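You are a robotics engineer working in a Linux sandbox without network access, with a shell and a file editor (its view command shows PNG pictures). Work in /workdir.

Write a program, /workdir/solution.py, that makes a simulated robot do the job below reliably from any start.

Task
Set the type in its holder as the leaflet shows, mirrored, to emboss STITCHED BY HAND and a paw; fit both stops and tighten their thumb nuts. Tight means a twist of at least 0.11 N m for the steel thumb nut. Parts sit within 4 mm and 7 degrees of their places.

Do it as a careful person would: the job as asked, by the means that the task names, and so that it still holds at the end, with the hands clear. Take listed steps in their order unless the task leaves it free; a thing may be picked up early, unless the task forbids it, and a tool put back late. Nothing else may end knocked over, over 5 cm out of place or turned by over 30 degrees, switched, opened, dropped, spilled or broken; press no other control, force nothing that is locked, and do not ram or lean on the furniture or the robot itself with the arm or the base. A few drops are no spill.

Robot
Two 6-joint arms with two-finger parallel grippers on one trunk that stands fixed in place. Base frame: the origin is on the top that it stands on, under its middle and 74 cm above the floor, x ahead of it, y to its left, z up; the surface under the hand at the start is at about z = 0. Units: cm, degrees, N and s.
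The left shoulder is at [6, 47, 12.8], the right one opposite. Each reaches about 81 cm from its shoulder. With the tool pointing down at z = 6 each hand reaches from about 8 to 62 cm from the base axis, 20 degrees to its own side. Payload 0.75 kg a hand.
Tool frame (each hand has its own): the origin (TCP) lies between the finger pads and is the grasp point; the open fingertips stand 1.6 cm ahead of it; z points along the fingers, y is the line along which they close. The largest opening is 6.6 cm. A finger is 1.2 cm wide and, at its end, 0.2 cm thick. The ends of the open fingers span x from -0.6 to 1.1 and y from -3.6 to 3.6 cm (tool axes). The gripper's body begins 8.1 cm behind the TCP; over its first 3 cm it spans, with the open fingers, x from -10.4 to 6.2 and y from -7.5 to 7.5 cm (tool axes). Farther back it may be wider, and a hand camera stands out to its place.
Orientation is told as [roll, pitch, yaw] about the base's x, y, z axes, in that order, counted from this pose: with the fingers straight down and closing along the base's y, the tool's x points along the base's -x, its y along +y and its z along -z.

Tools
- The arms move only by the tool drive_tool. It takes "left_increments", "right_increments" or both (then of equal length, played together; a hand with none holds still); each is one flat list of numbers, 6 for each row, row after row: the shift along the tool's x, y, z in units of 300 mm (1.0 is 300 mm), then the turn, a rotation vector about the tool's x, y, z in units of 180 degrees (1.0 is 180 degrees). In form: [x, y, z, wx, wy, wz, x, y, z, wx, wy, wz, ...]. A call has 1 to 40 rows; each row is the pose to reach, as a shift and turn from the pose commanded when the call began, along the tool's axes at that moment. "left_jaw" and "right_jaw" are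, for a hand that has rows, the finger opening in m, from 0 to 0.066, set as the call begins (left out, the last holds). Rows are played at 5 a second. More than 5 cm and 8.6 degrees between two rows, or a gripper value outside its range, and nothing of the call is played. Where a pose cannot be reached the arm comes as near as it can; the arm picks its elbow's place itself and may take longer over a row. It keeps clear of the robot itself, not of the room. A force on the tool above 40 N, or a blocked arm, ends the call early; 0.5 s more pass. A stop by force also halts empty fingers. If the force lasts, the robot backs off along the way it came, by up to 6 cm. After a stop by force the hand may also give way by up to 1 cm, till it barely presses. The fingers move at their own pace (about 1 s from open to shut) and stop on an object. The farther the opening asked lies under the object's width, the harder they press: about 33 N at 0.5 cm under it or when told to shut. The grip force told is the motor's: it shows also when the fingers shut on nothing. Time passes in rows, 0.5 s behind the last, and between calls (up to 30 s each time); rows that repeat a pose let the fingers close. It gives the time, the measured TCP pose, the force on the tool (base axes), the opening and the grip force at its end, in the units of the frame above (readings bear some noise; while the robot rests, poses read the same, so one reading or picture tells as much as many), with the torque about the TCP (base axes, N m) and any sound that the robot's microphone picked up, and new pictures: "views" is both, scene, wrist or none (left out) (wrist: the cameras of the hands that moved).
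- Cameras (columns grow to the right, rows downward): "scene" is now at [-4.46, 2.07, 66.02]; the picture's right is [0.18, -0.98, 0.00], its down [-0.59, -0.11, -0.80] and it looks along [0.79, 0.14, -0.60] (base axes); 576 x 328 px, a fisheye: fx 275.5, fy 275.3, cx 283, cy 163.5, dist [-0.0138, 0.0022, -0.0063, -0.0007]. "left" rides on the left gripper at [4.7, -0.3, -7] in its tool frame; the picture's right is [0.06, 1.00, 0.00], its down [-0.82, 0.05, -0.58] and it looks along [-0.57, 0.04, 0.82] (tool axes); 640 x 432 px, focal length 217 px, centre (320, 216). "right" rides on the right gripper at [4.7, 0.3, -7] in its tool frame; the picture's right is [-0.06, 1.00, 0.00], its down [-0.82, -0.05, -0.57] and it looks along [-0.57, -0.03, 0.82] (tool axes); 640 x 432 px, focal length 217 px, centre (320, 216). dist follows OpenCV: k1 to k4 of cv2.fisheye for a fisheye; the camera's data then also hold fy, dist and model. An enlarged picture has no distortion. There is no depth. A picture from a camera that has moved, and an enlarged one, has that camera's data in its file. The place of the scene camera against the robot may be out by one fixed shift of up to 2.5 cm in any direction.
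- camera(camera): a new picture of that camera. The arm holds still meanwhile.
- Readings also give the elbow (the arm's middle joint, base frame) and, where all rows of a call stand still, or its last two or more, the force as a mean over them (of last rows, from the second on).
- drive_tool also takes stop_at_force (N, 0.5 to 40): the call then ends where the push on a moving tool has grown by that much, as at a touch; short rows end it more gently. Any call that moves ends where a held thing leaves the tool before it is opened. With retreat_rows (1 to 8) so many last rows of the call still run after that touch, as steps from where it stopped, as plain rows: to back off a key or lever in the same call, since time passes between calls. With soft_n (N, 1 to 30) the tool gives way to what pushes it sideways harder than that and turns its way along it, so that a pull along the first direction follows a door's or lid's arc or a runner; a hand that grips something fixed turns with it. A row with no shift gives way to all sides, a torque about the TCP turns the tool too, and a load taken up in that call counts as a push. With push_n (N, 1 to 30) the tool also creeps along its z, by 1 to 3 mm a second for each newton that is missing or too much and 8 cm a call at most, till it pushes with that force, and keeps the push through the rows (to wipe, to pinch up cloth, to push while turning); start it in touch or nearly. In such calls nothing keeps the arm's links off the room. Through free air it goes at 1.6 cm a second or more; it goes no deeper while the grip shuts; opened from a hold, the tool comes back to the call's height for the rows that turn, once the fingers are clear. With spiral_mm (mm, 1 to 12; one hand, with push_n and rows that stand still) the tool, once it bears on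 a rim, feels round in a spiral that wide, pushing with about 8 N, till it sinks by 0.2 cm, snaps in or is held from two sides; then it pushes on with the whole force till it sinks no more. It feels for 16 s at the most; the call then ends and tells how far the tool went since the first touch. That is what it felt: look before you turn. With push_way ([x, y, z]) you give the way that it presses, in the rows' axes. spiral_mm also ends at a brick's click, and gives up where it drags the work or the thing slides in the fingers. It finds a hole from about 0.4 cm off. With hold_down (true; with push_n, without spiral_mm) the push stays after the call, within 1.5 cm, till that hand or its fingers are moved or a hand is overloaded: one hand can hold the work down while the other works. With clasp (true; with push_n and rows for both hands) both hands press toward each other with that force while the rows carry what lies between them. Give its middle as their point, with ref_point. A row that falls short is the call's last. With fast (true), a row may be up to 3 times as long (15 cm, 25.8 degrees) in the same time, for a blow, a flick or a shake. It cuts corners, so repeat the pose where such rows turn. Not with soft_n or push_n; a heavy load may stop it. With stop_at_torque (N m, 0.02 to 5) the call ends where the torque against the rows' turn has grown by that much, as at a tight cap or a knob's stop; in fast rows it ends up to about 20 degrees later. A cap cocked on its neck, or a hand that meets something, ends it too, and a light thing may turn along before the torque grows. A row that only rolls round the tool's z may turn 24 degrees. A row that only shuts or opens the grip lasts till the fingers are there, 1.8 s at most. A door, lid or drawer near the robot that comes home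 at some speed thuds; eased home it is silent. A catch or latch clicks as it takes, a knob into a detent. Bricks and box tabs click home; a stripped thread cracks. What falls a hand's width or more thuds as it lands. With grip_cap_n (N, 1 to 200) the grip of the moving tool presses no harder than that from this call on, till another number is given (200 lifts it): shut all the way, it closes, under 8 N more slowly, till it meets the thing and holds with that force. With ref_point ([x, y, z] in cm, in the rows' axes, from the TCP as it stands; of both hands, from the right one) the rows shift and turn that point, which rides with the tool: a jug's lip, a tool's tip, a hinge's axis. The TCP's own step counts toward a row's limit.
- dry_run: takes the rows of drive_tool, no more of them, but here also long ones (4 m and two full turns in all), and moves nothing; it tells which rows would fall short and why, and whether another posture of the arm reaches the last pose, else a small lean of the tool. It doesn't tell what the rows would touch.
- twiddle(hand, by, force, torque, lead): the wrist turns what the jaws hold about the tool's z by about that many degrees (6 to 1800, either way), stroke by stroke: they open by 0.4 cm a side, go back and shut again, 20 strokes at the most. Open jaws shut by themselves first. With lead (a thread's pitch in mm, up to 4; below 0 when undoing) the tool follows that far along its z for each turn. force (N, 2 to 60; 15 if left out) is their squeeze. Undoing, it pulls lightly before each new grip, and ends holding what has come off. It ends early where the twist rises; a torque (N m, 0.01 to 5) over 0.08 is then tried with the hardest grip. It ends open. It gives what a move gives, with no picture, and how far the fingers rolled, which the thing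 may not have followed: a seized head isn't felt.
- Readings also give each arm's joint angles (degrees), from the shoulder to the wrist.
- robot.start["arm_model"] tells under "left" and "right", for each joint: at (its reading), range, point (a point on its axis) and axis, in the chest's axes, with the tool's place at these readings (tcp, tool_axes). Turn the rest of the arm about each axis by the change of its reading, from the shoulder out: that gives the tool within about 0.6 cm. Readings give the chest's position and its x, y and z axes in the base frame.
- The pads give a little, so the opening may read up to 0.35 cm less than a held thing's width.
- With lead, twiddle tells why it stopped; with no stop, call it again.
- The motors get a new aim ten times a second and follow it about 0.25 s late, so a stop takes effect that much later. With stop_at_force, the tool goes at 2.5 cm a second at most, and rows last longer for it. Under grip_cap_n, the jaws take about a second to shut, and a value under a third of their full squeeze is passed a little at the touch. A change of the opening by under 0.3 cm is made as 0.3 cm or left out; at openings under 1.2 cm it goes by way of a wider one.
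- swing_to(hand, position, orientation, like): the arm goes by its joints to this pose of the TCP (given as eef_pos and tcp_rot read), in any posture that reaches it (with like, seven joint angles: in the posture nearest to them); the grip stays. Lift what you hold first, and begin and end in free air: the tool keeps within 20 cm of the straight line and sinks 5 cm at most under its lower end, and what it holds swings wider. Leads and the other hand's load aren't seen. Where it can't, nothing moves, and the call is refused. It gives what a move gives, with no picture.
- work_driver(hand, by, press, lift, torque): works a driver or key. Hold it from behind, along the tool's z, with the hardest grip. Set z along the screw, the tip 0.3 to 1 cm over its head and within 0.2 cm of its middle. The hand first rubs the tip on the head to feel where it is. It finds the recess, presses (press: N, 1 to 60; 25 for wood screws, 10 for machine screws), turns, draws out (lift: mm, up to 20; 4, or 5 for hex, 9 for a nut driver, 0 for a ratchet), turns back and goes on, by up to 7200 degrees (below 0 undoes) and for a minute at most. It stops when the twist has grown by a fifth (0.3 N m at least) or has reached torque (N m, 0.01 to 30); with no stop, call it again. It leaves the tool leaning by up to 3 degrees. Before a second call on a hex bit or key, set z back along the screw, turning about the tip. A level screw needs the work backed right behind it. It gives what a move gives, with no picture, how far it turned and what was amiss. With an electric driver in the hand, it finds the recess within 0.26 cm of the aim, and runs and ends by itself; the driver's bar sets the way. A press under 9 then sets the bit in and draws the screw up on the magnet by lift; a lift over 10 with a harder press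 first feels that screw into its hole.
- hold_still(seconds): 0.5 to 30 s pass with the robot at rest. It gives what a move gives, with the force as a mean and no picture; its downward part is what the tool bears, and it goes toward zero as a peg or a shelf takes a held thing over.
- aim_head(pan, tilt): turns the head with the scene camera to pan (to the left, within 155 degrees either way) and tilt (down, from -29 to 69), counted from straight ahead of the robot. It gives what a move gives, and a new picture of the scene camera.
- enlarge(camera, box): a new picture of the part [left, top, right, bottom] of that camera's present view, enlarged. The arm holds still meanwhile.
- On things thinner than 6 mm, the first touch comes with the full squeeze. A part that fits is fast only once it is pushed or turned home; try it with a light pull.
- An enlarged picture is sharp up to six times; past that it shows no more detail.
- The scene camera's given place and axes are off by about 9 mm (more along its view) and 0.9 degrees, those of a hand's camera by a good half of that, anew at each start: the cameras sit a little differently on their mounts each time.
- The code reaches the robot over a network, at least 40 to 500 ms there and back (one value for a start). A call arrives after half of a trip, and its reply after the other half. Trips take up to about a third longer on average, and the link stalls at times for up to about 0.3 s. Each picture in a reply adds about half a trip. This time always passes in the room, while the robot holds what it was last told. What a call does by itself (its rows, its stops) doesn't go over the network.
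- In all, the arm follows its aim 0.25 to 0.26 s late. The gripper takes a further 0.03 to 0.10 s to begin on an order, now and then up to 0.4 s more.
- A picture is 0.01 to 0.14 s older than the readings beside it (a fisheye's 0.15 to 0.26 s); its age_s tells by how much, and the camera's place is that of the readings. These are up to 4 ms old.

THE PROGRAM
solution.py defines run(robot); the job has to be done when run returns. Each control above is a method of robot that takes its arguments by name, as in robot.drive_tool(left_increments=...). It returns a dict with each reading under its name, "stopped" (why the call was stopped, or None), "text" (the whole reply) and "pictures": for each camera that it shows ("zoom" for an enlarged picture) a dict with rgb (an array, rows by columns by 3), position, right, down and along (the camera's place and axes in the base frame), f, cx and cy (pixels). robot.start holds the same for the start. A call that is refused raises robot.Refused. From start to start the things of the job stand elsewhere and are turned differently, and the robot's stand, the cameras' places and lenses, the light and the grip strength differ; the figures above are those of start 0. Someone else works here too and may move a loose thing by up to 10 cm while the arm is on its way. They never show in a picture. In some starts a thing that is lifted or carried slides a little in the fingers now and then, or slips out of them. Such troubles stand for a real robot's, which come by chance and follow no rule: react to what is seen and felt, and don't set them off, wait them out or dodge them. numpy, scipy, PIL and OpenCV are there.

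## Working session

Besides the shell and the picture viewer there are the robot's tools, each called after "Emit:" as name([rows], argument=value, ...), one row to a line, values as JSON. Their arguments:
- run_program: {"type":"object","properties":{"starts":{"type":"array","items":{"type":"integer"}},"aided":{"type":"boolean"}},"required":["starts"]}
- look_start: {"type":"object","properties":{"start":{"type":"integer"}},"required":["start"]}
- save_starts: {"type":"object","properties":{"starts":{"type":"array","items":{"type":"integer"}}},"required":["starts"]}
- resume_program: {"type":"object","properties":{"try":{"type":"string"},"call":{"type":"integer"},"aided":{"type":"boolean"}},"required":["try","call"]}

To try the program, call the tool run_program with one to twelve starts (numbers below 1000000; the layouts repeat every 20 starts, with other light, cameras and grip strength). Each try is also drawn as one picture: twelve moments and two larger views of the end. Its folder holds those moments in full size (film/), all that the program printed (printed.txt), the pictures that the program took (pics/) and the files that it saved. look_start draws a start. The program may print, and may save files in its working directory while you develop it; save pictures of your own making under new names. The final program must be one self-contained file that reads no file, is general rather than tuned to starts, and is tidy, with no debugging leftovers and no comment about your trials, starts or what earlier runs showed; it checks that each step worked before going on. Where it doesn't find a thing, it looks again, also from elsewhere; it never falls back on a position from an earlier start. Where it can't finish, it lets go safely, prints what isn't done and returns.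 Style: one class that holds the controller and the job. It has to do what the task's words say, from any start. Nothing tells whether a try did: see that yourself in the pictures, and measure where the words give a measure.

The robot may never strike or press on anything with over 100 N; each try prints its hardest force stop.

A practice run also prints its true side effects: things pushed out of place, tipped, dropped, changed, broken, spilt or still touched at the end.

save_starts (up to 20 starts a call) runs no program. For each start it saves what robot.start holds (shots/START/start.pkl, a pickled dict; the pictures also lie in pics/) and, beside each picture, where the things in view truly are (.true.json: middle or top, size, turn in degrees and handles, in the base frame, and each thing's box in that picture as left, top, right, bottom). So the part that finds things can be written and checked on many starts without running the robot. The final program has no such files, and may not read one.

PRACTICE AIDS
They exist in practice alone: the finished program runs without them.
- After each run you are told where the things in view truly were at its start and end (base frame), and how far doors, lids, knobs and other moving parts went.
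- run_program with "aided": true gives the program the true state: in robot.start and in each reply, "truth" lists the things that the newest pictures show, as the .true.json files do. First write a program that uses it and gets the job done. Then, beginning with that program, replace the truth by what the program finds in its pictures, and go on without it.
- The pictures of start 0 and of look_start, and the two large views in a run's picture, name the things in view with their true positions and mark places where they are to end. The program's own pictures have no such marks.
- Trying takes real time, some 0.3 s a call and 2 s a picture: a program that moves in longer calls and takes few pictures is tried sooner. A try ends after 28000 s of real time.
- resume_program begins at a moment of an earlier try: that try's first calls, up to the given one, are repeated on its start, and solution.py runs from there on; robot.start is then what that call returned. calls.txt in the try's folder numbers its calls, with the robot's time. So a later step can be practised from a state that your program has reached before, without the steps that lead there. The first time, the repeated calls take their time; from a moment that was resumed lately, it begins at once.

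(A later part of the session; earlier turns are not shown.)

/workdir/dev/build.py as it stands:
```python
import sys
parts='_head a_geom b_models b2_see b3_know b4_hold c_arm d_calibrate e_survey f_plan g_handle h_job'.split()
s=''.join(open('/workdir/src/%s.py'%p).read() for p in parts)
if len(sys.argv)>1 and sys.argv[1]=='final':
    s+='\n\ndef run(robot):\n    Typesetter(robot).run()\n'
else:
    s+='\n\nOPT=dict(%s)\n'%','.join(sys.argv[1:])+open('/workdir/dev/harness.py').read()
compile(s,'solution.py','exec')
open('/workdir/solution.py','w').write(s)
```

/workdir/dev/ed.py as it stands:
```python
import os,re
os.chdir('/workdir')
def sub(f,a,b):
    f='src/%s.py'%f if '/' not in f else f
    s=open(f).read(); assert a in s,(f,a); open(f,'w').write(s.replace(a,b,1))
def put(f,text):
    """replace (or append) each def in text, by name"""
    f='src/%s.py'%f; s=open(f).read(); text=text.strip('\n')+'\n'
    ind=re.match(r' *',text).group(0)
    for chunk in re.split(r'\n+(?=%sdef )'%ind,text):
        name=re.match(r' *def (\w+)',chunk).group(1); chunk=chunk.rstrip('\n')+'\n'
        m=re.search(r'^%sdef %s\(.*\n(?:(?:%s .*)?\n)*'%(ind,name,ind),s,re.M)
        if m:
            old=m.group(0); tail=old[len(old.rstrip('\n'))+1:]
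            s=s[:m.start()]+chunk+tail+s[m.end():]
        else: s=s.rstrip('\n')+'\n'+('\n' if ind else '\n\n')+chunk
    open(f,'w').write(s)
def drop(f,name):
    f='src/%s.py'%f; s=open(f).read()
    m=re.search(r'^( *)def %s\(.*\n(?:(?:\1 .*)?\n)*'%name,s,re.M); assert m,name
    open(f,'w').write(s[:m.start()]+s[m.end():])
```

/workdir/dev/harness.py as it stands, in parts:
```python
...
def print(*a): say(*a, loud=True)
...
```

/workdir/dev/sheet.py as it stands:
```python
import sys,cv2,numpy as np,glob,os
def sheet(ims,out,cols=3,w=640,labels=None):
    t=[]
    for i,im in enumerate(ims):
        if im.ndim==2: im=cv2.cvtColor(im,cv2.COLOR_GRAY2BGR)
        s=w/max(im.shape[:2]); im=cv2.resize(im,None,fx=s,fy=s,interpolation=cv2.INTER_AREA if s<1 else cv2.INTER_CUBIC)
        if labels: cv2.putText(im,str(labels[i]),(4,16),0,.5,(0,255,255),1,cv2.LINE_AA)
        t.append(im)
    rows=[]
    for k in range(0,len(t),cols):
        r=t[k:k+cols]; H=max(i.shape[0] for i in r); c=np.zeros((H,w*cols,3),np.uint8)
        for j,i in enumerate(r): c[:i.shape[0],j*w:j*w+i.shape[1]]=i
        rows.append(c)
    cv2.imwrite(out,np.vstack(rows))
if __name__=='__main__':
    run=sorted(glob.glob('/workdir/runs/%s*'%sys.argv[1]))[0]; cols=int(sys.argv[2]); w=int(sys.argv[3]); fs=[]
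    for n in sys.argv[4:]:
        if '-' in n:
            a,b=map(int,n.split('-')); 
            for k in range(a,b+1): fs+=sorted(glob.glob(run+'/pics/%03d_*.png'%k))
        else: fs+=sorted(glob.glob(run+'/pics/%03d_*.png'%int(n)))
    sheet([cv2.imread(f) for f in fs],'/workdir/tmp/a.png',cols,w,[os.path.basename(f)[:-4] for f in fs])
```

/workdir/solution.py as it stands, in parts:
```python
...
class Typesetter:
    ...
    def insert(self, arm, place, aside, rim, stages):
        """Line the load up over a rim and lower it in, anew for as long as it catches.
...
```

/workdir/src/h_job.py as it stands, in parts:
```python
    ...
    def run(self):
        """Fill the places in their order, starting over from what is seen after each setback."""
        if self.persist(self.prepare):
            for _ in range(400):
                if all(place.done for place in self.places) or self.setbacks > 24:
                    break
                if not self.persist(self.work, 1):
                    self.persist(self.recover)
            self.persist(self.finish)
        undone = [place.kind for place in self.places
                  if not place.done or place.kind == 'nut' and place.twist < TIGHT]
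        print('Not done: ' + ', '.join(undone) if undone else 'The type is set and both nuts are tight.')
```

View /workdir/tmp/a.png

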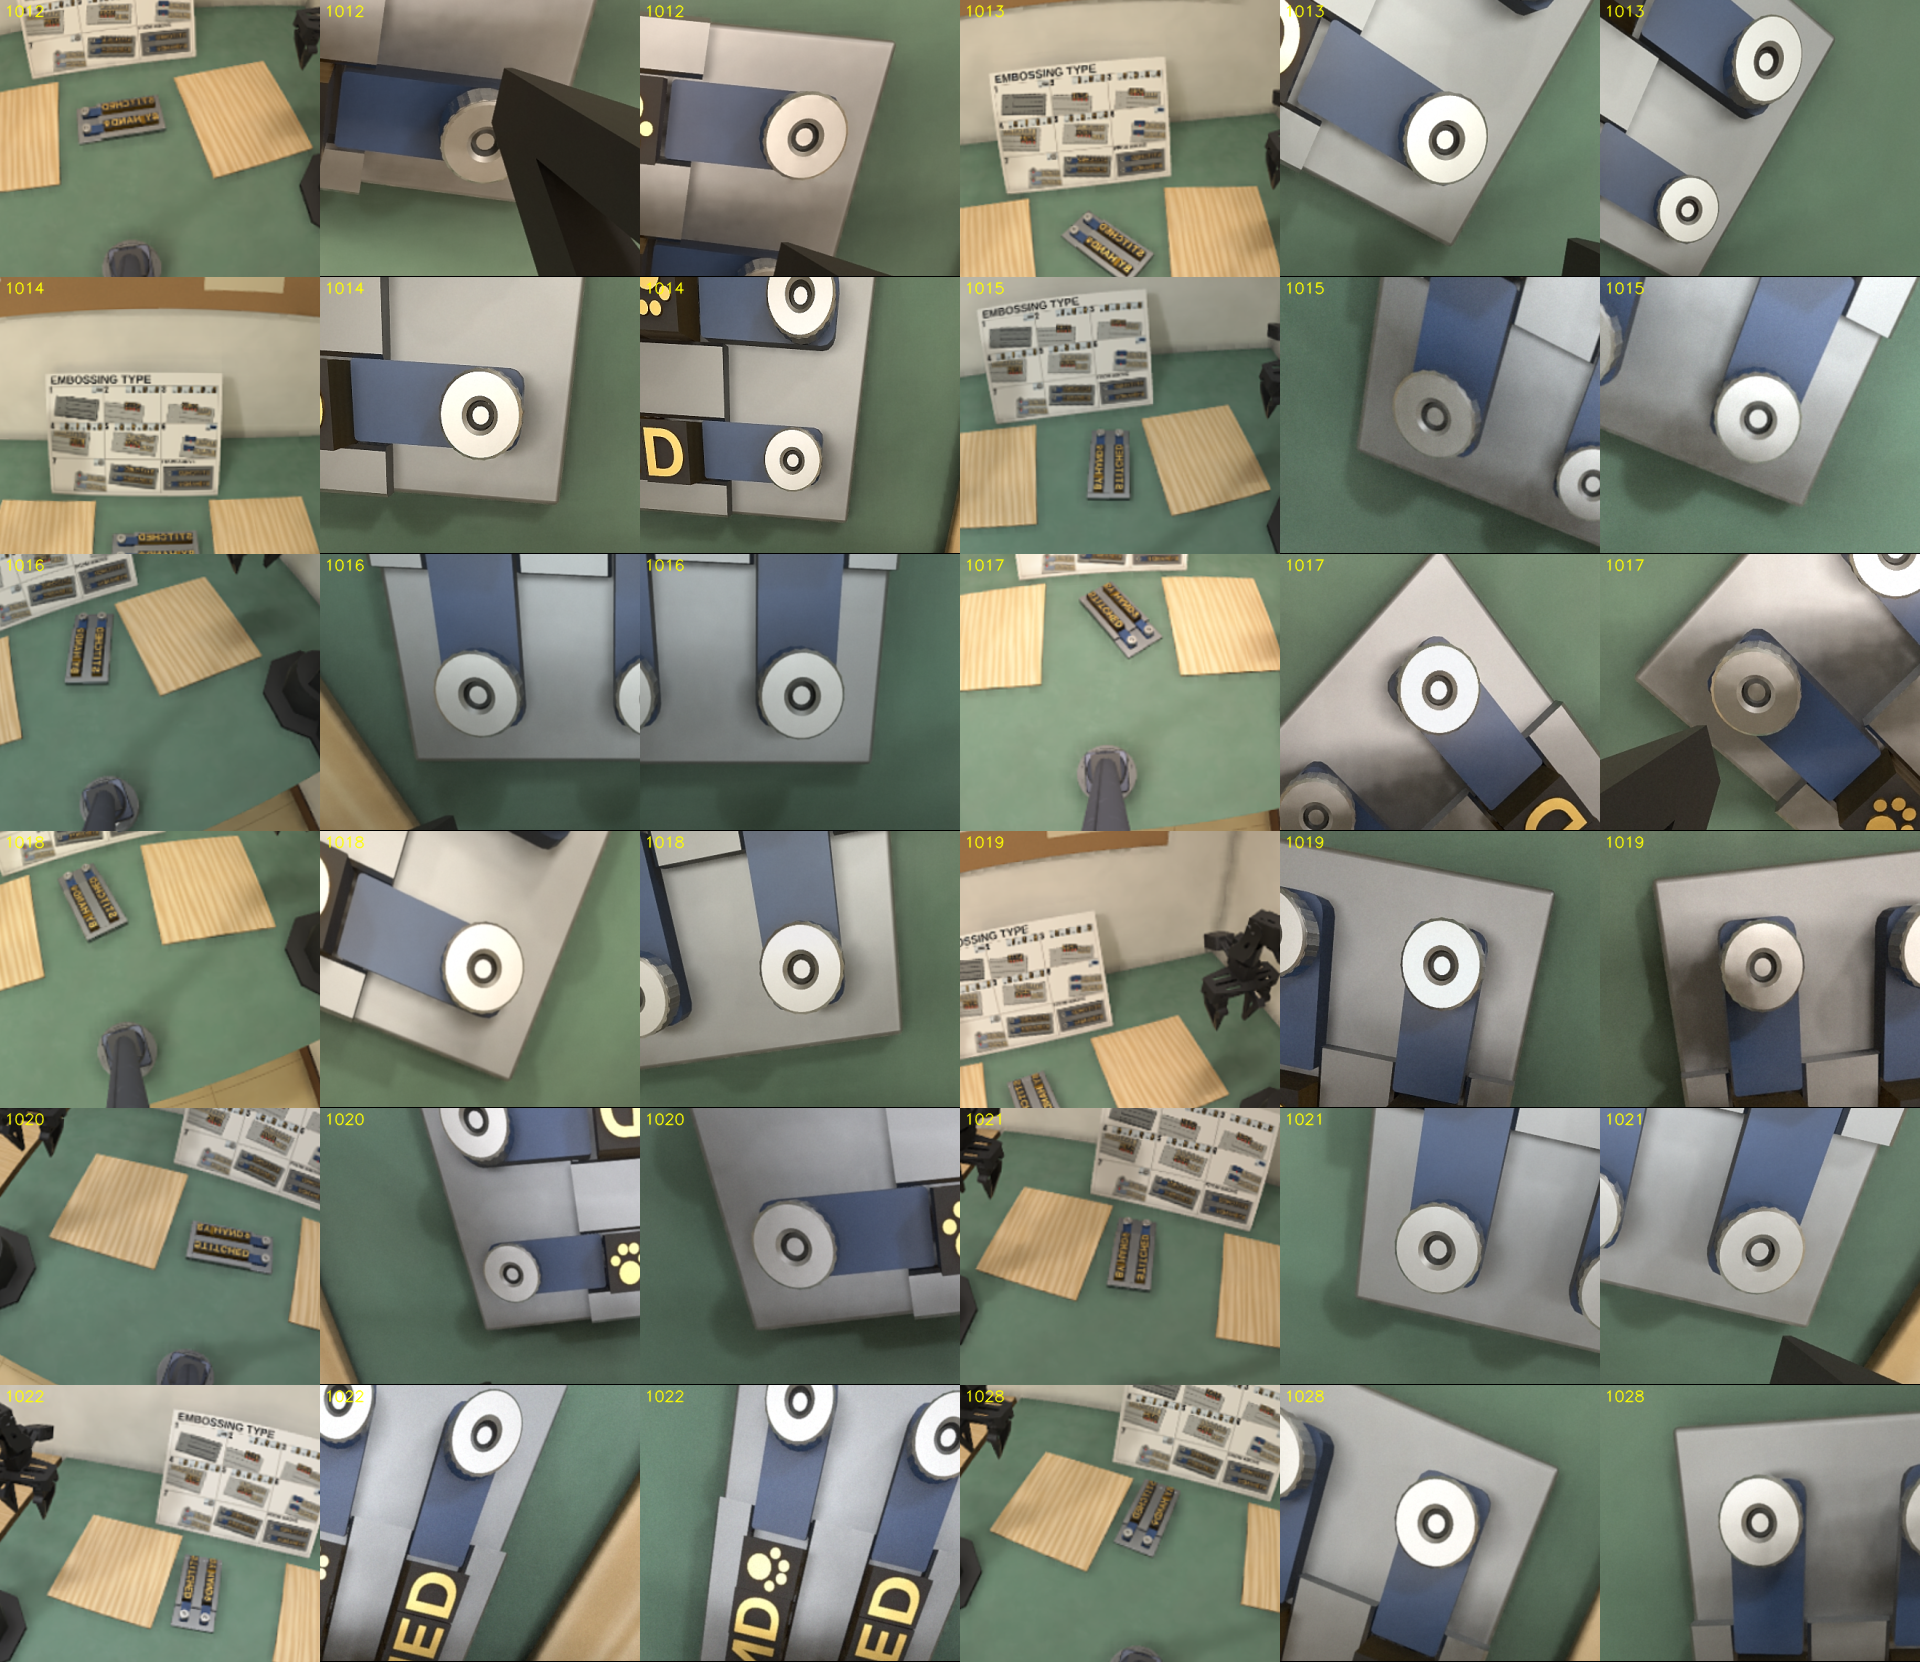

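```bash
cd /workdir && cat dev/calls.py; for s in 1014 1018 1019; do echo $s; grep swing runs/027_start$s/calls.txt | tr '\n' ';'; echo; done
```

```text
"""calls.py RUN cols w a-b ...: the pictures of these calls of an unaided run"""
import sys,glob,os,cv2
sys.path.insert(0,'/workdir/dev')
from sheet import sheet
d=glob.glob('/workdir/runs/'+sys.argv[1]+'*')[0]
calls=[l.split() for l in open(d+'/calls.txt')]
pc=[int(c[0]) for c in calls if c[3] in('camera','enlarge')]
fs=sorted([f for f in glob.glob(d+'/pics/*.png') if not os.path.basename(f).startswith('000')],key=lambda f:int(os.path.basename(f).split('_')[0]))
print(len(pc),len(fs))
sel=[(n,f) for n,f in zip(pc,fs) if any(int(s.split('-')[0])<=n<=int(s.split('-')[-1]) for s in sys.argv[4:])]
sheet([cv2.imread(f) for n,f in sel],'/workdir/tmp/a.png',int(sys.argv[2]),int(sys.argv[3]),['%d (%s)'%(n,os.path.basename(f)[:-4]) for n,f in sel])
1014
1 2.4 s swing_to;2 4.1 s swing_to;966 1194.7 s swing_to;1522 1805.3 s swing_to;
1018
1 2.4 s swing_to;2 4.0 s swing_to;257 392.1 s swing_to;355 542.8 s swing_to;424 668.1 s swing_to;517 785.8 s swing_to;577 852.2 s swing_to;820 1127.7 s swing_to;1183 1521.0 s swing_to;1392 1744.3 s swing_to;1799 2179.8 s swing_to;
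1019
1 1.7 s swing_to;2 3.3 s swing_to;188 235.7 s swing_to;241 310.5 s swing_to;586 775.8 s swing_to;672 925.5 s swing_to;740 1016.4 s swing_to;809 1112.4 s swing_to;955 1307.9 s swing_to;1743 2209.1 s swing_to;
```

```bash
cd /workdir && python dev/calls.py 027_start1018 4 400 1378-1391 1396-1404 && cp tmp/a.png tmp/b.png && python dev/calls.py 027_start1014 6 300 935-965
```

```text
815 815
668 668
```

View /workdir/tmp/b.png

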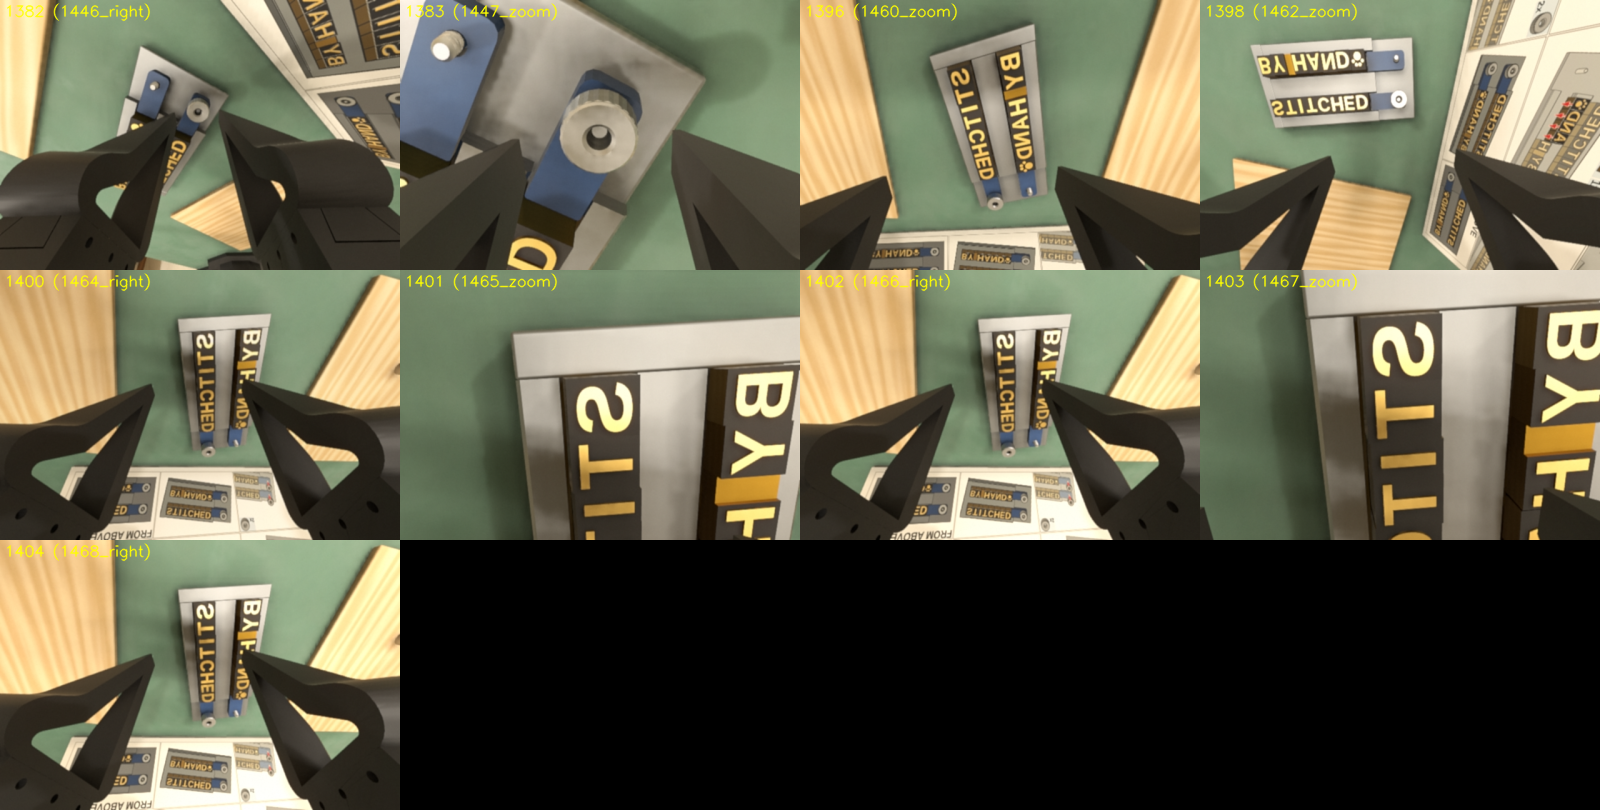

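View /workdir/tmp/a.png

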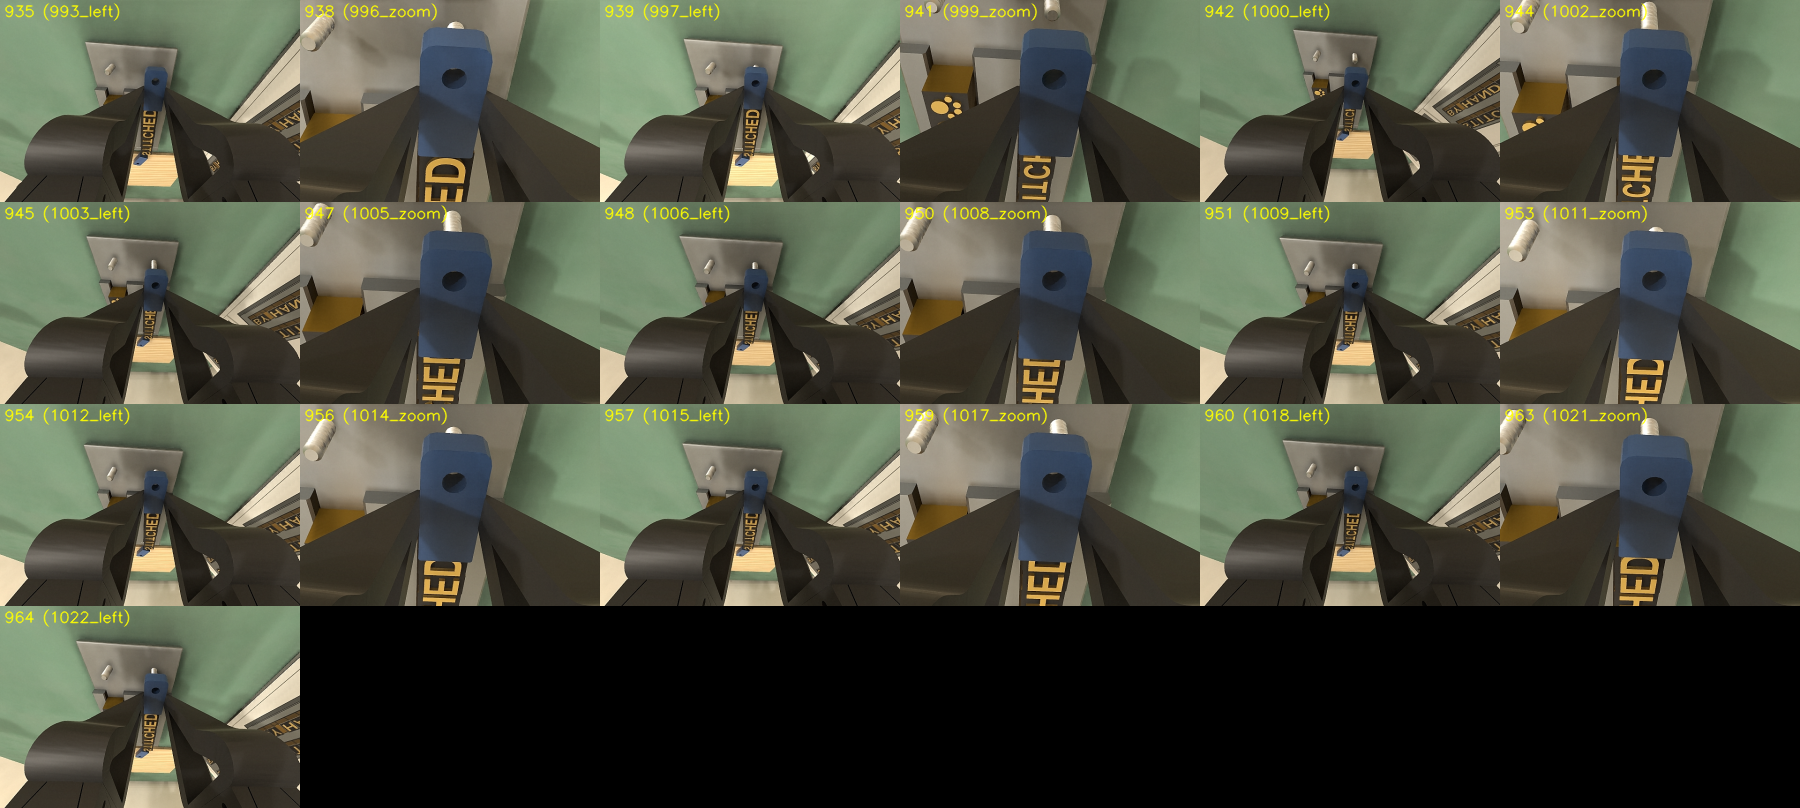

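```bash
cd /workdir && sed -n 1381,1393p runs/027_start1018/calls.txt; python - <<'E'
import sys
sys.path.insert(0,'/workdir/dev')
from ed import sub
sub('src/h_job.py', """        print('Not done: ' + ', '.join(undone) if undone else 'The type is set and both nuts are tight.')""",
"""        print('Not done: ' + ', '.join(undone) if undone else 'The type is set and both nuts are tight.')
        print('The nuts took %.3f and %.3f N m.' % tuple(place.twist for place in self.places[-2:]))""")
E
python dev/build.py final; python -c "import solution; print('ok')"; awk 'length>110' solution.py | wc -l; diff tmp/solution_027.py solution.py; rm -rf runs/027_*/pics
```

```text
1381 1733.4 s drive_tool
1382 1733.6 s camera
1383 1733.9 s enlarge
1384 1735.9 s drive_tool
1385 1736.8 s drive_tool
1386 1737.7 s drive_tool
1387 1738.6 s drive_tool
1388 1739.5 s drive_tool
1389 1740.8 s drive_tool
1390 1742.0 s drive_tool
1391 1743.3 s drive_tool
1392 1744.3 s swing_to
1393 1753.1 s drive_tool
ok
0
1888a1889
>         print('The nuts took %.3f and %.3f N m.' % tuple(place.twist for place in self.places[-2:]))
```

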